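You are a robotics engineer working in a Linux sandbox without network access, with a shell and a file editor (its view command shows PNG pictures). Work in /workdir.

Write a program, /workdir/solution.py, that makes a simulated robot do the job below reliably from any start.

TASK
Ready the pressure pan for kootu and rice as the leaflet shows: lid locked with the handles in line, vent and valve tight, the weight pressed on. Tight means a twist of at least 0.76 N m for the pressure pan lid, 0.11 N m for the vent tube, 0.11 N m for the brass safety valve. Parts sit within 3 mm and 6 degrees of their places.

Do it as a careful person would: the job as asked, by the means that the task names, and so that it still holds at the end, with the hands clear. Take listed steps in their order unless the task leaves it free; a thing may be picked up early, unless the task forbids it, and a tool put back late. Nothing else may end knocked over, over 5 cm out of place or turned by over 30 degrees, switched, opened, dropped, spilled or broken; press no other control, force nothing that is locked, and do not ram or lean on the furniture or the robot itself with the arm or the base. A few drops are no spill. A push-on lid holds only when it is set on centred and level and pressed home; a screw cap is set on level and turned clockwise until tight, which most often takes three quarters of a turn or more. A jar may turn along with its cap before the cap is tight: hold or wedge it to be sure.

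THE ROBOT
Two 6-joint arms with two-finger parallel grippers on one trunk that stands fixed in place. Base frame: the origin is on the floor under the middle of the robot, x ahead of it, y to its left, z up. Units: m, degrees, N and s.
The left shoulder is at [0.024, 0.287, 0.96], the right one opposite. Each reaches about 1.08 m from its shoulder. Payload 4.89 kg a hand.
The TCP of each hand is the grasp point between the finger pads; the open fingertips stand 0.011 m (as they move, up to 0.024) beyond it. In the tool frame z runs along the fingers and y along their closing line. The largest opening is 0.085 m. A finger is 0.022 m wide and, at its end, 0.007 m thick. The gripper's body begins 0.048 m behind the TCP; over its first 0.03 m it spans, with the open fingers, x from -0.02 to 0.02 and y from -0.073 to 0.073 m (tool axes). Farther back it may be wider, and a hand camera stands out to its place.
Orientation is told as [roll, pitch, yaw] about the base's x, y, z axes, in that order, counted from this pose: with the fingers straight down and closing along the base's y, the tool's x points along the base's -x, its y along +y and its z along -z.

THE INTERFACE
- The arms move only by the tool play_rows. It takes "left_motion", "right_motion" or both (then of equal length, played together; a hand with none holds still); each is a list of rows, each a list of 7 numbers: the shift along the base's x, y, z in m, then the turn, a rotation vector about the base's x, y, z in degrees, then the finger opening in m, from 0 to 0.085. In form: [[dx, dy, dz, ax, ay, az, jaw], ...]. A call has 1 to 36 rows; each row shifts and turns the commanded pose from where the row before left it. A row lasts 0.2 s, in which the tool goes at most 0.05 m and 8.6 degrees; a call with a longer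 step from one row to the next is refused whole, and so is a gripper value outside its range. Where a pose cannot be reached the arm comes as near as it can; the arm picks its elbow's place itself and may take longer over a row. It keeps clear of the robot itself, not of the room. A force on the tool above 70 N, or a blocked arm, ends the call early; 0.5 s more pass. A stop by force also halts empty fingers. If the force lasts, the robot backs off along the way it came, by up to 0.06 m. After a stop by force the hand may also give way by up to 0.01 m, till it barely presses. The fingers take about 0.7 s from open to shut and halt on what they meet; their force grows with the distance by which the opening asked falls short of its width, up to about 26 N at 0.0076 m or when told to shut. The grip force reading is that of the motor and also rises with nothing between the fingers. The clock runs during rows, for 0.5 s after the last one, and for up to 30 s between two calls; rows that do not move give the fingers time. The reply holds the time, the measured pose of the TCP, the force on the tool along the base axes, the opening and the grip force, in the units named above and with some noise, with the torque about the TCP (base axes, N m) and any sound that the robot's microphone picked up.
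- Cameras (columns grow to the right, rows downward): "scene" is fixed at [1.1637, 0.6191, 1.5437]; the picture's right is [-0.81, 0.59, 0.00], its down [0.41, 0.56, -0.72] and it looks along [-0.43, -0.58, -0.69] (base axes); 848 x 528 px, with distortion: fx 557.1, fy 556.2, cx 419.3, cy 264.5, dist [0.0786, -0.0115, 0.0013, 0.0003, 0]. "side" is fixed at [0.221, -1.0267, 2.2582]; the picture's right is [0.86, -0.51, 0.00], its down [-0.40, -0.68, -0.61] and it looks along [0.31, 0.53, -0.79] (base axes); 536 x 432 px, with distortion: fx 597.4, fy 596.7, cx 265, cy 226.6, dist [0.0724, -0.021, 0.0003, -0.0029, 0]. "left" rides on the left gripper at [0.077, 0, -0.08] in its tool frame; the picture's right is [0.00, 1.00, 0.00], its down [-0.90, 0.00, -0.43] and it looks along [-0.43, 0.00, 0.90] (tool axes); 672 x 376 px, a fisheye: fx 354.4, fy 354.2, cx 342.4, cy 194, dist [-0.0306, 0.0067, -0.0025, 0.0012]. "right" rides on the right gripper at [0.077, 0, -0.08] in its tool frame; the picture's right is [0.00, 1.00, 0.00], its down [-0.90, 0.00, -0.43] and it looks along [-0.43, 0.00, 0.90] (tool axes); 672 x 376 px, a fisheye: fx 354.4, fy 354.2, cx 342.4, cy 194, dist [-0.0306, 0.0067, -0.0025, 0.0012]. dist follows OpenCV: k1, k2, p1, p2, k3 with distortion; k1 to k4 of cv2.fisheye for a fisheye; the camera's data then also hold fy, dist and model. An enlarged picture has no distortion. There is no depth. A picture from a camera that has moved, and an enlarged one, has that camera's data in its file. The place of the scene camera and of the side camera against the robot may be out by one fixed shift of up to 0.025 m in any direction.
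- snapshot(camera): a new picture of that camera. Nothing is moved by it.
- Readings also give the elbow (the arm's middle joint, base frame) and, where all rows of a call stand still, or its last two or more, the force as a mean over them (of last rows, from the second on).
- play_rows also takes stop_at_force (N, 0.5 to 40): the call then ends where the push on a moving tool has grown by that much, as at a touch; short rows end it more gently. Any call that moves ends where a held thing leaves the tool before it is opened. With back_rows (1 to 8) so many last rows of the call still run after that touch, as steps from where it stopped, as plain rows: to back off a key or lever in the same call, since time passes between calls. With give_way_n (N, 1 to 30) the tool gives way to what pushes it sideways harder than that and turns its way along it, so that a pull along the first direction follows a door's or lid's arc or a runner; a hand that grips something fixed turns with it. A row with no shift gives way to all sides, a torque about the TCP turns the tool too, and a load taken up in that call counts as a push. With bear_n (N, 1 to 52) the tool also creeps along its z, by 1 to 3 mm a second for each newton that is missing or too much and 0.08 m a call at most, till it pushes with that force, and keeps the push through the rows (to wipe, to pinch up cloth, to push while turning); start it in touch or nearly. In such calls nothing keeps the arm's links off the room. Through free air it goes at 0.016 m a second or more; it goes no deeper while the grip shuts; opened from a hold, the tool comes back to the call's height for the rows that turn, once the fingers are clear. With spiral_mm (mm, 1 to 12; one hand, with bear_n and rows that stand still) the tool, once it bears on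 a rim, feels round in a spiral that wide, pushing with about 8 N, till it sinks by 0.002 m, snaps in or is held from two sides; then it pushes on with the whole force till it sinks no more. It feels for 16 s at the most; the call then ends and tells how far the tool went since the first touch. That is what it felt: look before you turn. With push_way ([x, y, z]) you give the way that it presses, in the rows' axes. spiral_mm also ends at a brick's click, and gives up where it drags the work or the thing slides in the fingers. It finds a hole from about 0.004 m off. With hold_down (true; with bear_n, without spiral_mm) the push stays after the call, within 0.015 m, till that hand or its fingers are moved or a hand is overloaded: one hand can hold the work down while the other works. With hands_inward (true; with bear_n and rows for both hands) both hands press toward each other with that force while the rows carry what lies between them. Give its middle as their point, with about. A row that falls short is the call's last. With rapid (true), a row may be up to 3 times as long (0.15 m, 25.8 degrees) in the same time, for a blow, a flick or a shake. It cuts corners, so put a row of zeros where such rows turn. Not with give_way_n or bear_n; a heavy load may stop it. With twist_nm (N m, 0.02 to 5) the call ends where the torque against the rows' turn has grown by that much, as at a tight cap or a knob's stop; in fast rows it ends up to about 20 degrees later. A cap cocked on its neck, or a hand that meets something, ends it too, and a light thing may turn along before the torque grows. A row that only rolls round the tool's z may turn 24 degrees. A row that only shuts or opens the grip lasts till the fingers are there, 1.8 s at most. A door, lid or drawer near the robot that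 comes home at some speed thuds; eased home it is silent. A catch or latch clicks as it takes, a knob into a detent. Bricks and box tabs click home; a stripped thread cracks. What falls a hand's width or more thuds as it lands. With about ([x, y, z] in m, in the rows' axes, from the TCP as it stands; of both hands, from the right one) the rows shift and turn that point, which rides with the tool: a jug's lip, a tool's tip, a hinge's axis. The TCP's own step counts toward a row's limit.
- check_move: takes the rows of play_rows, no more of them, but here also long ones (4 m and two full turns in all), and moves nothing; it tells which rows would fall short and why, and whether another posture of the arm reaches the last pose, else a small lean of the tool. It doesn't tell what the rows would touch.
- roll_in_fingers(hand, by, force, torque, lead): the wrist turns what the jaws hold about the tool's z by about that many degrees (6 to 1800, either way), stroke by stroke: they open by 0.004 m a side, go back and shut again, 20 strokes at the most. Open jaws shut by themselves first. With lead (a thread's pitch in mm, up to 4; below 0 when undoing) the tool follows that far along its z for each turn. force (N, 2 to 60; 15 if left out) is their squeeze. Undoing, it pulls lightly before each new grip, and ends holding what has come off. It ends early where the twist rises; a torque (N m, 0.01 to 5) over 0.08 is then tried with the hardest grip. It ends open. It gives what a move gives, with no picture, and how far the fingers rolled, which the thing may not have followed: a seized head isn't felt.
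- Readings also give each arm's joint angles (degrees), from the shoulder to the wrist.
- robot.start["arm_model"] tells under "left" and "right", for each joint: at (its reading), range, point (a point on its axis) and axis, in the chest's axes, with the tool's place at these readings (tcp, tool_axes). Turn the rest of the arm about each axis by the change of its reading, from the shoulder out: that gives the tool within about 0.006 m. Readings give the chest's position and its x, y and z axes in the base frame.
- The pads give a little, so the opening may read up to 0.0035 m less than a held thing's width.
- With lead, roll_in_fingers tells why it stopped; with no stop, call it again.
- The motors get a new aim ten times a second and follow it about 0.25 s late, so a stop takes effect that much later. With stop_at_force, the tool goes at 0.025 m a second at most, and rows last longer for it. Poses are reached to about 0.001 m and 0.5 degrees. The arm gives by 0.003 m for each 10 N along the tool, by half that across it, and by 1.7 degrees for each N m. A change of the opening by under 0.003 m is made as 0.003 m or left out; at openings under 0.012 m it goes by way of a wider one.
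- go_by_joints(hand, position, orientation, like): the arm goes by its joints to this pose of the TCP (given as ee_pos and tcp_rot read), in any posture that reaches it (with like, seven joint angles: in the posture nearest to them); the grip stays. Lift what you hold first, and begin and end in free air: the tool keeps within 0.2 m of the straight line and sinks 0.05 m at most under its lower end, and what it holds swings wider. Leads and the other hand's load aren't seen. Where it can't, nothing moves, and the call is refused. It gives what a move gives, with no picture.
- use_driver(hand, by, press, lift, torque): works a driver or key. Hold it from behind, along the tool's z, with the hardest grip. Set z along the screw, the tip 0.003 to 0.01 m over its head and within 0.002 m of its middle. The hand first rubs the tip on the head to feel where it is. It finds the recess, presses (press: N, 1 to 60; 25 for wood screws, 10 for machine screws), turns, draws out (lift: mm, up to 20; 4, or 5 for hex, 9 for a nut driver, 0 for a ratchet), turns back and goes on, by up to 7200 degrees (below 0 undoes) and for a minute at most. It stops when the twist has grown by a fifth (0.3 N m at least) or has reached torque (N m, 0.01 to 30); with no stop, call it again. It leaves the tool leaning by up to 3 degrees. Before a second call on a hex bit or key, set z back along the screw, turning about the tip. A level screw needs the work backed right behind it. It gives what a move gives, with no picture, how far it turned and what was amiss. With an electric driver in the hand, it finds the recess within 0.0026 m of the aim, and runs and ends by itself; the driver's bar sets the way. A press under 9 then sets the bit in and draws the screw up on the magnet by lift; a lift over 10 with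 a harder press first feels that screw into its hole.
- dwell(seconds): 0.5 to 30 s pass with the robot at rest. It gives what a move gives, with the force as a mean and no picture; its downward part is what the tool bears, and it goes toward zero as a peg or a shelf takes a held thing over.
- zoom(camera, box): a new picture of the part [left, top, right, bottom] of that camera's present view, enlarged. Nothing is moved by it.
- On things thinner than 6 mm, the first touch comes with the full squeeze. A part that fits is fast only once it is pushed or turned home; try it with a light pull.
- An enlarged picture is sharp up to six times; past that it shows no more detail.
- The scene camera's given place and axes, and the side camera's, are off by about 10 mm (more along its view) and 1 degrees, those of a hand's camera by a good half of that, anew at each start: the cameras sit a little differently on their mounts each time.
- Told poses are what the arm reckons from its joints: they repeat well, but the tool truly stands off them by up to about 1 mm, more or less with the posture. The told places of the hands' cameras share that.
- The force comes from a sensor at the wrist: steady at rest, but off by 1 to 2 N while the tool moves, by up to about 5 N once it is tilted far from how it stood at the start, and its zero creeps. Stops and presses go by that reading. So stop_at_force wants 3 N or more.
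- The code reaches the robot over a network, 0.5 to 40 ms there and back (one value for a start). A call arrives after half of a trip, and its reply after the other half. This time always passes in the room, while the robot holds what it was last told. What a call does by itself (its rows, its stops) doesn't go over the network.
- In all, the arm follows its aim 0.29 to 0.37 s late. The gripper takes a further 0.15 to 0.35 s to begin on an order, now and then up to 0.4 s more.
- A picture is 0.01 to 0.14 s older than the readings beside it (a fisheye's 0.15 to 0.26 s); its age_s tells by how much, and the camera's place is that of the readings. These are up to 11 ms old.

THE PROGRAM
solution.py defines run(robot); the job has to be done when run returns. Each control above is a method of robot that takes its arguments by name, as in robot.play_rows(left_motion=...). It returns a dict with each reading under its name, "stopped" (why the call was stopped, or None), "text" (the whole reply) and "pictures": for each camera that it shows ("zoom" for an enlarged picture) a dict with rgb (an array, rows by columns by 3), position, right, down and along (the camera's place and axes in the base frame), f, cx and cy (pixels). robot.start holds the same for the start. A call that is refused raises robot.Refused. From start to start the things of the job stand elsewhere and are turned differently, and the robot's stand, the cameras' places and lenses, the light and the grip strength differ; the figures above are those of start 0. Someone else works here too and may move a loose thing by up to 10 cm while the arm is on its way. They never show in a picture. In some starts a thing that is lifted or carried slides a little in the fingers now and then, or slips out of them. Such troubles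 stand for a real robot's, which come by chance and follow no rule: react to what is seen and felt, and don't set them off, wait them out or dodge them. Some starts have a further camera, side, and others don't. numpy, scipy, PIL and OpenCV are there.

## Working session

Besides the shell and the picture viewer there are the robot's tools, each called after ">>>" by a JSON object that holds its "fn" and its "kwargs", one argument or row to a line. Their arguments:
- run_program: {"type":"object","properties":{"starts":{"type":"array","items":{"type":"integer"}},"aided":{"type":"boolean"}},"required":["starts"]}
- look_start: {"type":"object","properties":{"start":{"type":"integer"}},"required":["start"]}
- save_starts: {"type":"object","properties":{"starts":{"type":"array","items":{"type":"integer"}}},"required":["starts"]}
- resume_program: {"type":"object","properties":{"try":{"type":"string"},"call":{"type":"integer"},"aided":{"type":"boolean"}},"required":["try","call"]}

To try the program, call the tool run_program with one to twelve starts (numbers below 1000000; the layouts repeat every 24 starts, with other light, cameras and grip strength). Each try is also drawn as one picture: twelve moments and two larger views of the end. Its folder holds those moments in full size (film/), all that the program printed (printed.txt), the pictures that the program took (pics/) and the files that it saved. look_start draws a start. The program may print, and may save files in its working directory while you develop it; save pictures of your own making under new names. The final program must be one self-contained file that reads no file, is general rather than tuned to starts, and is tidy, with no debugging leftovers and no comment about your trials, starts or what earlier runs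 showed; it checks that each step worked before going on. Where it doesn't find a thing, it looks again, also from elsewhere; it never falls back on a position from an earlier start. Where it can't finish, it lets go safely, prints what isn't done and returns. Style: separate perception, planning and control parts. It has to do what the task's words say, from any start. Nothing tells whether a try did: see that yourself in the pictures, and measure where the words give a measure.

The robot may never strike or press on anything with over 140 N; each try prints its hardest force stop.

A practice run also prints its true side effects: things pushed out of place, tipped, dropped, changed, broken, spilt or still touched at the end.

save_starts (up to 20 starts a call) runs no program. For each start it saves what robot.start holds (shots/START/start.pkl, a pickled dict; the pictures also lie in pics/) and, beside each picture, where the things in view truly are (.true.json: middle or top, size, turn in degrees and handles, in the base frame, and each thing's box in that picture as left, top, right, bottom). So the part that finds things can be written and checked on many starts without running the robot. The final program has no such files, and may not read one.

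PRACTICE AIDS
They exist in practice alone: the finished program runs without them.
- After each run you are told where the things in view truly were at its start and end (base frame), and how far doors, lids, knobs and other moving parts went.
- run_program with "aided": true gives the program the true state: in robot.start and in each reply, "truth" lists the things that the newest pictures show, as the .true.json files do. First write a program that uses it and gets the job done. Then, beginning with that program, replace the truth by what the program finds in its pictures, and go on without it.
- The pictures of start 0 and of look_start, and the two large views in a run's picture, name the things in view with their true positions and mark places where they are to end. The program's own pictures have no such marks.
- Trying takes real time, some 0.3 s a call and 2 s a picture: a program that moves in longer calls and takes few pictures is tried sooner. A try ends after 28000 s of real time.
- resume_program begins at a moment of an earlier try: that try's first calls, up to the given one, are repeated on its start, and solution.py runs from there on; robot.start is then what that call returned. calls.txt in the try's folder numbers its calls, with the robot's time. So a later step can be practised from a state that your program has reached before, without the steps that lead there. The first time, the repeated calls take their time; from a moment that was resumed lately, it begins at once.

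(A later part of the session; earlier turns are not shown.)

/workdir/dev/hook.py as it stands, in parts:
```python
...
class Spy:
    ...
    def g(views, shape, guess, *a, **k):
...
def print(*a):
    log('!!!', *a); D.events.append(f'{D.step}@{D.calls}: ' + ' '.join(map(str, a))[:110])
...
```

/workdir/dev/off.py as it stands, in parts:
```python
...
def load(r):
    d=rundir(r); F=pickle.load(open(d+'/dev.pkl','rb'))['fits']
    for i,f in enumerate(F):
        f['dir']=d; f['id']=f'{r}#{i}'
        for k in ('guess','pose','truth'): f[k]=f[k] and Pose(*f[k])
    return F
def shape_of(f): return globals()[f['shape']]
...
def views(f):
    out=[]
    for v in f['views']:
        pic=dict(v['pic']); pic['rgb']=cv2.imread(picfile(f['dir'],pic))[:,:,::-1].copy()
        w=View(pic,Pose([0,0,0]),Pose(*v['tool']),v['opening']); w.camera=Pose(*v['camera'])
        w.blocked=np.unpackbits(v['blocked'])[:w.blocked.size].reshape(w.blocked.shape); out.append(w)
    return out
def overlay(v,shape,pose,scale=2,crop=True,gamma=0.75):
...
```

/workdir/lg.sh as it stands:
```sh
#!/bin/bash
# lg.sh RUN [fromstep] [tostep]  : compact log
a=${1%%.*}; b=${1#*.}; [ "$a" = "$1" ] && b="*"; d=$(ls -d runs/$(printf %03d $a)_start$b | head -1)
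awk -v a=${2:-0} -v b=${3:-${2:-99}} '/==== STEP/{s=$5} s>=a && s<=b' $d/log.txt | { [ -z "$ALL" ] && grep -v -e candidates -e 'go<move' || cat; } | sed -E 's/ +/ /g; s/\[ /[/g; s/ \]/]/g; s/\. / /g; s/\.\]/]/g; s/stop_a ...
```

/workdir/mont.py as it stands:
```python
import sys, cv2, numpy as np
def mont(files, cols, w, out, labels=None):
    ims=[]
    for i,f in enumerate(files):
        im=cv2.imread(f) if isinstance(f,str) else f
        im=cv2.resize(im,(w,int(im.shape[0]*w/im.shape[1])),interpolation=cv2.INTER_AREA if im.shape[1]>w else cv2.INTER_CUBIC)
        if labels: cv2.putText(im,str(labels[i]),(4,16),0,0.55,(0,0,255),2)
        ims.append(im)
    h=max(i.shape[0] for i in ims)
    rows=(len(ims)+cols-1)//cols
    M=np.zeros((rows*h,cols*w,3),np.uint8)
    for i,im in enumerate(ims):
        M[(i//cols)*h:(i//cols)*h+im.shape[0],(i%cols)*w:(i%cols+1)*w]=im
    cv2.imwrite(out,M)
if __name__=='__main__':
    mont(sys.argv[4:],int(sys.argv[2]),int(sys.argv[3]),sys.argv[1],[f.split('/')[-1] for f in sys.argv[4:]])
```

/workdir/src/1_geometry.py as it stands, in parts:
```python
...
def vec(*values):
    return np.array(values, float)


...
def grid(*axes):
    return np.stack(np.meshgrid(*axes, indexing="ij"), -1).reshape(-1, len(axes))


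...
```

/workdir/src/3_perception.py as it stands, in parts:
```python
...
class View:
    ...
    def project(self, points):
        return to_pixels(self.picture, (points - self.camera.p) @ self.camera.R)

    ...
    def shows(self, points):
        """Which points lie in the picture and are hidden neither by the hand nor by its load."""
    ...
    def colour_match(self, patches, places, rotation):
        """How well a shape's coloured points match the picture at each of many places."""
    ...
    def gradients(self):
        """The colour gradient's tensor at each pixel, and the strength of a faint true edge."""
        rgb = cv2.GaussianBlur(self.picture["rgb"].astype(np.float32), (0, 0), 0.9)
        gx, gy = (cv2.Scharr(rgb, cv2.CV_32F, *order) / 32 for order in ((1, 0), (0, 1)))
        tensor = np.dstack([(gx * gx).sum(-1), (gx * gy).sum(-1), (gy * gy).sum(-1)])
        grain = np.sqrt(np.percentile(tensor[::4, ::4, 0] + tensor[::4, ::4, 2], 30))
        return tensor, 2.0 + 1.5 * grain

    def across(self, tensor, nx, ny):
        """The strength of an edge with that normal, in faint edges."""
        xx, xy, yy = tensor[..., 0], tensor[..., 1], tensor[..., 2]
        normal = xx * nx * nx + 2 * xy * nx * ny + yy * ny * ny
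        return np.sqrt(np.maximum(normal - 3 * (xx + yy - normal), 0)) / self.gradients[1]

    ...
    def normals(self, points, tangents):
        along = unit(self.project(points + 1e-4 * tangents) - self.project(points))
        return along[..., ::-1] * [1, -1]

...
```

```bash
cd /workdir && cat > dev/tab.py <<'E'
"""tab.py who|* SHAPE|* RUN... : logged fits"""
import sys; sys.path.insert(0,'/workdir/dev')
from off import *
def runs(args):
    out=[]
    for a in args:
        out+= [a] if '.' in a else [f"{a}.{d.split('start')[-1]}" for d in sorted(glob.glob(f'/workdir/runs/{int(a):03d}_start*')) if glob.glob(d+'/dev.pkl')]
    return out
if __name__=='__main__':
  for r in runs(sys.argv[3:]):
    for f in load(r):
        if f['kind']=='candidates' or (sys.argv[1]!='-' and f['who'] not in sys.argv[1].split(',')) or (sys.argv[2]!='-' and f['shape'] not in sys.argv[2].split(',')): continue
        print(f['id'],f['who'],f['shape'],'e%.2f c%.2f t%.1f'%(f['e'],f['c'],f['pose'].tilt),'p',np.round(f['pose'].p*1e3).astype(int),'dg',np.round((f['pose'].p-f['guess'].p)*1e3,1),'err',f['truth'] and np.round((f['pose'].p-f['truth'].p)*1e3,1))
E
python3 dev/tab.py hold_pan - 16; python3 dev/tab.py see_load RICE,CABBAGE,LID,TRIVET 16
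```

```text
16.0#28 hold_pan PAN e0.63 c0.76 t0.7 p [921 -50 741] dg [ 0.3 -5.2  0.2] err [ 0.1 -5.2  1.4]
16.0#89 hold_pan PAN e0.80 c0.65 t0.4 p [779 -27 740] dg [ 0.5 -3.1 -0.8] err [-0.1 -2.3  0.2]
16.1#22 hold_pan PAN e0.42 c0.72 t0.3 p [945 -49 741] dg [15.1  0.6  0.3] err [16.1  0.9  1.1]
16.1#43 hold_pan PAN e0.41 c0.82 t0.2 p [767 -34 740] dg [-8.  -2.8 -0.9] err [-7.9 -2.5  0.1]
16.1#97 hold_pan PAN e0.63 c0.95 t0.8 p [678  81 741] dg [ 3.7 -7.4  0.6] err [ 4.4 -7.5  1.4]
16.12#22 hold_pan PAN e0.72 c0.66 t0.3 p [874 107 739] dg [ 2.6 -1.9 -1.4] err [ 1.5 -1.7 -1.2]
16.12#75 hold_pan PAN e0.74 c0.73 t0.3 p [793  81 739] dg [-0.2 -4.2 -1.8] err [-1.6 -3.8 -1.4]
16.23#19 hold_pan PAN e0.89 c0.95 t0.1 p [931  47 739] dg [ 2.7 -2.1 -1.6] err [ 2.5 -2.5 -0.8]
16.23#69 hold_pan PAN e0.92 c0.95 t0.2 p [816  52 739] dg [ 1.3 -0.2 -1.7] err [ 0.7 -0.8 -0.8]
16.3#29 hold_pan PAN e0.72 c0.89 t0.7 p [928   5 741] dg [-0.9  4.2  0.1] err [-0.4  4.8  1.1]
16.3#82 hold_pan PAN e0.72 c0.95 t0.6 p [804  23 741] dg [ 3.7 -1.7 -0.3] err [ 3.8 -1.1  0.6]
16.6#19 hold_pan PAN e0.73 c0.95 t0.1 p [862  46 738] dg [-1.   1.9 -2.3] err [-2.3  1.2 -1.9]
16.0#32 see_load TRIVET e0.64 c0.88 t0.6 p [778 -22 870] dg [-0.4  0.2  0.2] err [-0.  -0.   0.3]
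16.0#39 see_load RICE e0.76 c0.92 t2.4 p [781 -23 868] dg [ 2.  -1.4 -2.5] err [ 0.8 -0.3  0.7]
16.0#46 see_load CABBAGE e0.86 c0.74 t2.3 p [777 -26 867] dg [ 0.2 -2.  -2.4] err [-0.6 -0.4  0.3]
16.0#94 see_load LID e0.47 c0.69 t0.6 p [778 -23 867] dg [-0.2  0.7  0. ] err [-0.8 -0.5 -0. ]
16.1#26 see_load TRIVET e0.64 c0.88 t0.4 p [774 -32 870] dg [-0.4 -1.   0. ] err [-0.3 -0.4  0.8]
16.1#33 see_load RICE e0.82 c0.93 t3.4 p [774 -33 866] dg [ 0.6 -2.8 -4.1] err [ 1.2 -1.3  0.1]
16.1#40 see_load CABBAGE e0.29 c0.70 t5.4 p [776 -35 865] dg [-0.2 -3.8 -5.9] err [ 0.1  3.1 12.8]
16.1#47 see_load CABBAGE e0.30 c0.65 t0.6 p [760 -36 871] dg [-1.3  0.2  0.2] err [-2.   6.8 16.5]
16.1#54 see_load CABBAGE e0.72 c0.59 t3.4 p [675  86 866] dg [ 0.3 -3.  -4.2] err [ 0.5 -0.7  0.5]
16.1#102 see_load LID e0.57 c0.78 t0.7 p [673  86 867] dg [-0.1 -0.6 -0.1] err [-1.1 -0.3  0.1]
16.12#26 see_load TRIVET e0.65 c0.88 t0.7 p [793  87 871] dg [-0.9  0.7  0.1] err [-1.4  0.7 -0.3]
16.12#33 see_load RICE e0.67 c0.93 t2.1 p [792  85 868] dg [-0.2 -1.5 -2.4] err [-0.   0.2 -1.4]
16.12#43 see_load CABBAGE e0.64 c0.56 t1.3 p [793  85 868] dg [-0.2 -1.2 -2.1] err [-0.2 -0.  -1. ]
16.12#106 see_load LID e0.50 c0.93 t0.3 p [794  86 867] dg [-0.4  0.8  0.1] err [-0.8  0.5 -0.2]
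16.23#23 see_load TRIVET e0.65 c0.88 t0.1 p [814  54 871] dg [-0.9 -0.5  0. ] err [-0.2 -0.4  0.6]
16.23#30 see_load RICE e0.70 c0.84 t1.4 p [815  52 868] dg [-0.6 -1.2 -1.8] err [ 0.6 -0.7  0.2]
16.23#37 see_load CABBAGE e0.77 c0.72 t2.7 p [817  52 867] dg [ 0.7 -2.2 -3.3] err [-0.4 -1.4  0.4]
16.23#74 see_load LID e0.61 c0.69 t0.8 p [815  51 867] dg [ 0.4 -1.   0. ] err [ 0.1 -1.   0.2]
16.3#33 see_load TRIVET e0.55 c0.88 t4.7 p [792  26 866] dg [-8.   0.4 -4.4] err [-4.9 -0.   0.7]
16.3#40 see_load RICE e0.70 c0.92 t1.5 p [801  25 869] dg [ 0.3 -1.3 -2.2] err [ 0.2 -0.5 -0.4]
16.3#50 see_load CABBAGE e0.71 c0.77 t1.5 p [801  23 868] dg [ 1.  -1.1 -1.8] err [ 0.5 -0.1  0.3]
16.3#87 see_load LID e0.40 c0.82 t1.2 p [801  25 866] dg [ 0.1  1.4 -0.4] err [ 0.8 -0.1 -1. ]
16.6#23 see_load TRIVET e0.71 c0.88 t0.3 p [814  47 870] dg [-0.6 -0.9  0. ] err [-1.  -0.2 -0.3]
16.6#30 see_load RICE e0.76 c0.90 t2.4 p [817  46 864] dg [ 2.7 -0.9 -6.6] err [ 0.5 -0.2 -2.1]
```

```bash
cd /workdir && cat > tmp/v.py <<'E'
import sys; sys.path.insert(0,'/workdir/dev')
from off import *
ims=[]
for r,i in (('16.1',22),('16.23',19),('16.3',87),('16.0',94)):
    f=load(r)[i]; v=views(f)[0]; ims.append(overlay(v,shape_of(f),f['guess'] if f['shape']=='PAN' else f['pose'],crop=False))
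mont(ims,2,900,'/workdir/tmp/a.png',['']*4)
E
python3 tmp/v.py
```

```text
(no output)
```

View /workdir/tmp/a.png

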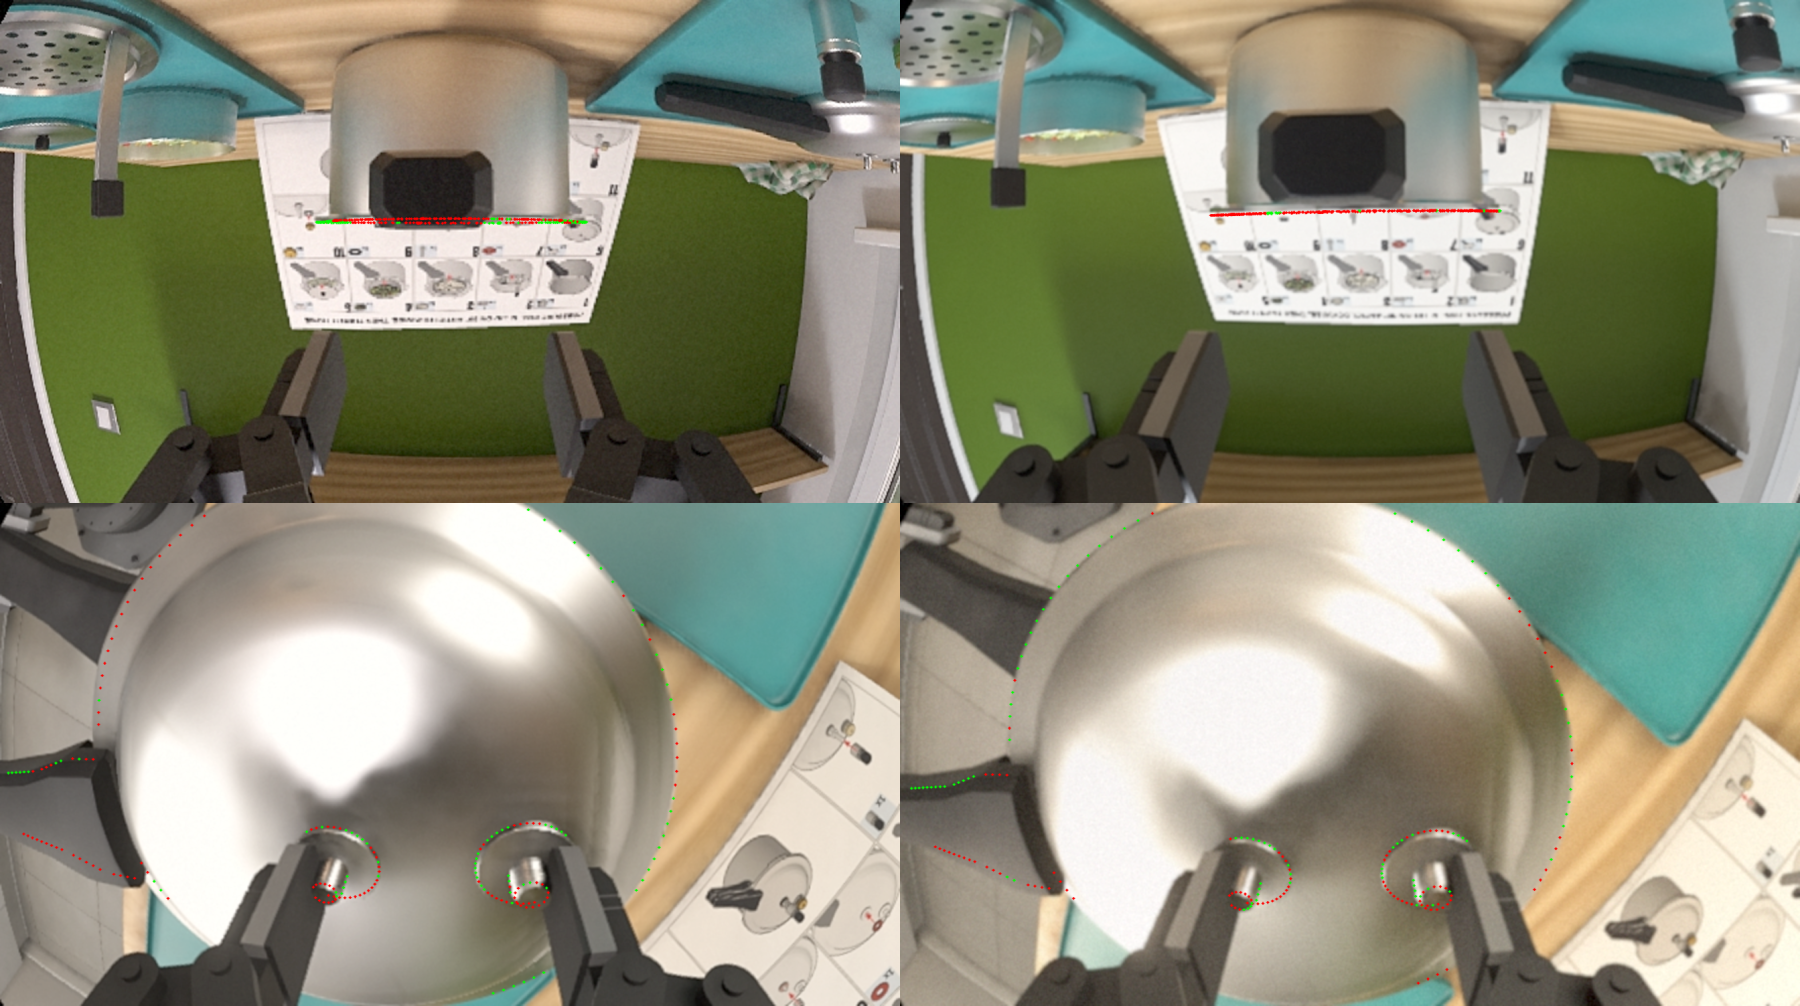

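```bash
cd /workdir && cat > tmp/v.py <<'E'
import sys; sys.path.insert(0,'/workdir/dev')
from tab import *
END=[("black",grid([0.232],[-.008,0,.008],[.088,.094,.100])),("not black",grid([0.232],[-.024,.024],[.088,.094,.100]))]
for r in runs(['16','15']):
  for f in load(r):
    if f['who']=='hold_pan':
        v=views(f)[0]; g=f['guess']
        print(f['id'],v.colour_match(END,np.array([g@vec(*d) for d in ((0,0,0),(0,.004,0),(0,-.004,0),(0,.012,0),(0,-.012,0),(0.02,0,0),(-.02,0,0),(.04,0,0),(-.04,0,0))]),g.R))
items=[]
for r in runs(['16']):
  for f in load(r):
    if f['shape']=='LID' and f['kind']!='candidates' and f['e']>.39: items.append((views(f)[-1],f['pose'],f['who']))
print(len(items))
hw={.082:.024,.101:.024,.124:.018,.162:.0145}
for x in (.086,.092,.098,.106,.112,.118,.13,.14,.15):
    ws=np.arange(.012,.03,.0002); zs=np.arange(.012,.034,.0005); acc=np.zeros((len(zs),len(ws))); cnt=acc+1e-6
    sl=(np.interp(x+.001,list(hw),list(hw.values()))-np.interp(x,list(hw),list(hw.values())))/.001
    for v,pose,who in items:
      for s in (1,-1):
        P=pose@np.stack(np.broadcast_arrays(x,s*ws[None],zs[:,None]),-1); T=pose.R@vec(1,s*sl,0)
        px=v.project(P).astype(np.float32); N=v.normals(P,T); sh=v.shows(P)
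        ten=cv2.remap(v.gradients[0],px[...,0],px[...,1],cv2.INTER_LINEAR); q=v.across(ten,N[...,0],N[...,1]); acc+=q/(q+2)*sh; cnt+=sh
    m=acc/cnt; i,j=np.unravel_index(m.argmax(),m.shape); print(x,'w %.1f z %.1f m %.2f n %d'%(ws[j]*1e3,zs[i]*1e3,m.max(),cnt[i,j]))
E
python3 tmp/v.py
```

```text
16.0#28 [0.53 0.53 0.47 0.32 0.21 0.33 0.61 0.23 0.75]
16.0#89 [0.63 0.62 0.36 0.42 0.12 0.28 0.65 0.23 0.9 ]
16.1#22 [0.5  0.56 0.51 0.3  0.24 0.32 0.63 0.3  0.8 ]
16.1#43 [0.63 0.65 0.56 0.35 0.25 0.58 0.69 0.3  0.91]
16.1#97 [0.68 0.69 0.69 0.31 0.25 0.63 0.89 0.34 0.68]
16.12#22 [0.63 0.63 0.63 0.29 0.29 0.33 0.64 0.18 0.92]
16.12#75 [0.63 0.63 0.63 0.29 0.29 0.33 0.92 0.25 0.92]
16.23#19 [0.62 0.63 0.52 0.37 0.22 0.2  0.8  0.03 0.48]
16.23#69 [0.63 0.63 0.48 0.35 0.22 0.3  0.91 0.04 0.58]
16.3#29 [0.41 0.62 0.5  0.39 0.23 0.22 0.66 0.15 0.88]
16.3#82 [0.55 0.63 0.5  0.4  0.19 0.32 0.9  0.23 0.76]
16.6#19 [0.57 0.63 0.61 0.3  0.28 0.36 0.84 0.23 0.92]
29
0.086 w 24.6 z 30.0 m 0.47 n 57
0.092 w 24.4 z 30.0 m 0.45 n 58
0.098 w 24.0 z 29.5 m 0.45 n 58
0.106 w 22.6 z 30.0 m 0.50 n 58
0.112 w 21.4 z 29.0 m 0.51 n 55
0.118 w 19.8 z 29.0 m 0.48 n 47
0.13 w 18.0 z 28.5 m 0.50 n 32
0.14 w 20.4 z 24.0 m 0.56 n 24
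0.15 w 20.0 z 22.0 m 0.54 n 21
```

```bash
cd /workdir && sed -i 's/\[.088,.094,.100\]/[.096,.100,.104]/g' tmp/v.py && python3 tmp/v.py | head -12; ./lg.sh 16.12 3 3 | cut -c1-200 | head -30;  ./lg.sh 16.3 3 3 | cut -c1-200 | head -30
```

```text
16.0#28 [0.85 0.86 0.7  0.49 0.22 0.67 0.84 0.43 0.82]
16.0#89 [0.91 0.9  0.62 0.61 0.18 0.73 0.86 0.4  0.85]
16.1#22 [0.83 0.92 0.92 0.33 0.33 0.81 0.92 0.63 0.92]
16.1#43 [0.86 0.92 0.92 0.33 0.33 0.92 0.92 0.66 0.92]
16.1#97 [0.92 0.92 0.92 0.33 0.33 0.92 0.92 0.68 0.69]
16.12#22 [0.92 0.92 0.92 0.33 0.33 0.78 0.92 0.48 0.92]
16.12#75 [0.92 0.92 0.92 0.33 0.33 0.9  0.92 0.55 0.92]
16.23#19 [0.92 0.92 0.87 0.35 0.32 0.63 0.91 0.23 0.63]
16.23#69 [0.92 0.92 0.92 0.33 0.33 0.63 0.92 0.2  0.67]
16.3#29 [0.74 0.92 0.86 0.38 0.27 0.7  0.92 0.35 0.89]
16.3#82 [0.73 0.92 0.72 0.53 0.22 0.92 0.92 0.44 0.75]
16.6#19 [0.89 0.92 0.86 0.4  0.29 0.83 0.92 0.43 0.92]
[52 129s] ==== STEP 3 the rice pan on the trivet
[54 136s] #31 locate RICE 020_zoom [697.7 -330.6 743.9] y-0.0 t0.0 e0.92 c0.93 dg [3 -1.4 -0.1] err [-0.3 0.4 -0.1] -0.0 0.4s
[56 139s] #32 refine RICE 021_right [697.8 -330.6 743.7] y-0.0 t0.2 e0.87 c0.93 dg [0.1 -0.1 -0.2] err [-0.2 0.4 -0.3] 0.0 0.1s
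[57 141s] R lower_to<take {sf: 4.0} [697.7 -394.9 799.2] [0.2 -0.2 0.2] w21.6 F [0.1 -0.4 -0.4] 
[58 143s] R shut<take [697.7 -395 799.2] [0.1 -0.2 0.1] w4.0 F [0.3 -0.5 -0] => RICE[698 -331 744] y-89 t0
[59 145s] R go<rise [698.1 -395.1 824] [-0.2 -0.2 0.2] w4.0 F [0.2 -0.3 -4.8] => RICE[698 -332 767] y-89 t1
[61 150s] #33 held_pose RICE 022_right [792 85.2 867.6] y-1.4 t2.1 e0.67 c0.93 dg [-0.2 -1.5 -2.4] err [-0 0.2 -1.4] 0.0 3.2s
[61 150s] #34 locate PAN 022_right [792.9 85.4 739.9] y178.4 t0.0 e0.83 c0.47 dg [-0.2 -0.7 -0.1] err [-1.7 -0.5 -0.1] -0.6 0.2s
[62 155s] R go<lower_into_pan [792 30.7 946.7] [-10.8 0.5 -1.7] w4.0 F [-0.2 -0.7 -3.6] => RICE[793 86 879] y-91 t12
[63 160s] R lower_to<lower_into_pan {sf: 5} [792.1 30.4 843.8] [-10.8 0.5 -1.7] w4.0 F [0.1 0.3 -3.6] => RICE[794 86 776] y-91 t12
[64 162s] R lower_to<lower_into_pan {sf: 3} [792 30.5 835.3] [-10.8 0.5 -1.7] w4.0 F [-0.2 0.2 -4.1] => RICE[793 86 767] y-91 t12
[65 164s] R open<leave [792 30.5 835.4] [-10.7 0.5 -1.7] w12.8 F [0.4 -0.2 -1.3] => RICE[793 83 752] y-91 t0
[66 167s] R go<lower_into_pan [791.2 30.7 899.7] [0 0.1 -1.7] w12.8 F [0.1 -0.3 -0.9] 
[68 170s] #35 locate PAN 023_zoom [793 86 740.5] y178.6 t0.1 e0.81 c0.86 dg [0 0.7 0.5] err [-1.6 0.2 0.5] -0.4 1.0s
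[68 170s] #36 locate PAN 023_zoom [793 86 740.6] y178.6 t0.1 e0.81 c0.86 dg [-0 -0 0.1] err [-1.6 0.1 0.6] -0.4 0.3s
[68 170s] #37 locate RICE 023_zoom [792 83.5 751.6] y-1.4 t0.5 e0.78 c0.93 dg [-0.6 -2.5 -0.4] err [-1 0.5 -0.4] 0.0 0.1s
[70 180s] R lower_to<nudge_rice {sf: 4.0} [798.6 122.4 809.7] [-0.3 -14.2 81.4] w0.0 F [0.4 -0.4 0] 
[71 183s] R nudge_rice<put_in_pan {sf: 9} [800.4 131.4 809.9] [-0.3 -14.1 81.4] w0.0 F [0.3 -1.7 -1] => RICE[794 85 752] y-91 t0
[72 185s] R go<nudge_rice [798.4 122.7 810.8] [0.1 -13.8 81.3] w0.0 F [0.1 -0.2 -0.6] 
[73 187s] R go<nudge_rice [798.2 122.5 900.4] [0 -14.3 81.3] w0.0 F [0.1 -0.1 -1.1] 
[75 192s] #38 locate PAN 024_zoom [793 86.1 740.5] y178.6 t0.1 e0.82 c0.86 dg [0.2 0.1 0.5] err [-1.5 0.2 0.5] -0.4 1.6s
[75 192s] #39 locate PAN 024_zoom [793 86.1 740.6] y178.6 t0.1 e0.83 c0.86 dg [-0 -0 0.1] err [-1.6 0.2 0.6] -0.4 0.3s
[75 192s] #40 locate RICE 024_zoom [792.6 85.6 751.5] y-1.4 t0.5 e0.77 c0.91 dg [0 -0.5 -0.5] err [-1.4 0.6 -0.5] 0.0 0.1s
[62 161s] ==== STEP 3 the rice pan on the trivet
[64 168s] #38 locate RICE 025_zoom [759.2 -414.4 744.6] y-0.0 t0.1 e0.92 c0.93 dg [2 4.3 0.6] err [0.2 0.6 0.6] -0.0 0.4s
[66 170s] #39 refine RICE 026_right [759.4 -414.5 744.3] y-0.0 t0.2 e0.80 c0.93 dg [0.2 -0.1 -0.3] err [0.4 0.5 0.3] 0.0 0.1s
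[67 173s] R lower_to<take {sf: 4.0} [759.7 -479 800.2] [0.2 0.1 0.3] w22.4 F [0.5 -0.1 0.2] 
[68 175s] R shut<take [759.7 -479 800.3] [0.2 0 0.4] w4.1 F [0.1 -0.1 0.5] 
[69 176s] R go<rise [759.2 -479.1 824.5] [-0.2 0.1 0.3] w4.1 F [0.4 -0.1 -3.5] => RICE[759 -416 766] y-90 t2
[71 182s] #40 held_pose RICE 027_right [801.2 24.5 868.6] y-1.1 t1.5 e0.70 c0.92 dg [0.3 -1.3 -2.2] err [0.2 -0.5 -0.4] -0.0 3.4s
[71 182s] #41 locate PAN 027_right [800.4 24.4 740.3] y178.7 t0.0 e0.89 c0.47 dg [-0.1 -0.7 0.3] err [-0.2 -0.4 0.3] -0.3 0.1s
[72 187s] R go<lower_into_pan [799.2 -30.3 947.2] [-10.9 0.2 -1.1] w4.1 F [0.5 -0.5 -3.5] => RICE[800 25 878] y-92 t13
[73 192s] R lower_to<lower_into_pan {sf: 5} [800 -29.7 844.1] [-10.9 0.2 -1.1] w4.1 F [1.1 -0.3 -3.3] => RICE[801 26 775] y-92 t13
[74 194s] R lower_to<lower_into_pan {sf: 3} [799.3 -30 835.3] [-10.9 0.2 -1.1] w4.1 F [1.1 -0.4 -3.4] => RICE[800 26 766] y-92 t13
[75 196s] R open<leave [799.3 -30 835.4] [-10.9 0.2 -1.1] w12.9 F [1 -0.6 -1.1] => TRIVET[800 23 745] y178 t0 RICE[800 20 752] y-92 t0
[76 199s] R go<lower_into_pan [798.6 -30.3 899.9] [0.1 -0.1 -1.1] w12.9 F [0.4 0.4 -0.1] 
[78 202s] #42 locate PAN 028_zoom [800.9 25.2 741.3] y178.7 t0.1 e0.87 c0.86 dg [0.5 0.7 1.3] err [0.3 0.3 1.3] -0.3 1.1s
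[78 202s] #43 locate PAN 028_zoom [800.9 25.3 741.6] y178.7 t0.1 e0.88 c0.86 dg [-0 0.1 0.2] err [0.3 0.4 1.6] -0.3 0.2s
[78 202s] #44 locate RICE 028_zoom [800.2 20.8 752.1] y-1.3 t0.5 e0.75 c0.90 dg [-0.6 -4.5 0.1] err [0.2 0.8 0.1] 0.0 0.1s
[80 212s] R lower_to<nudge_rice {sf: 4.0} [802.5 60.2 812.2] [0.3 -14 86.8] w0.0 F [-0.3 0.9 0.3] 
[81 215s] R nudge_rice<put_in_pan {sf: 9} [802 70 812.6] [0.3 -14 86.8] w0.0 F [-0.7 0 -0.1] => RICE[800 23 752] y-92 t0
[82 217s] R go<nudge_rice [803.3 61.2 810.5] [-0.2 -13.8 87.4] w0.0 F [0.3 0.8 -0] 
[83 219s] R go<nudge_rice [802.7 60.4 900] [0.2 -14.1 86.8] w0.0 F [0.2 0.7 -0.3] 
[85 224s] #45 locate PAN 029_zoom [800 25.3 742.5] y178.7 t0.1 e0.88 c0.86 dg [-0.7 0.2 2.5] err [-0.6 0.5 2.5] -0.3 1.0s
[85 224s] #46 locate PAN 029_zoom [800.1 25.4 741.9] y178.7 t0.1 e0.89 c0.86 dg [0 0.1 -0.6] err [-0.5 0.6 1.9] -0.3 0.3s
[85 224s] #47 locate RICE 029_zoom [800.5 23.6 751.5] y-1.3 t0.2 e0.76 c0.78 dg [0 -1.9 -0.5] err [0.5 0.6 -0.5] 0.0 0.2s
```

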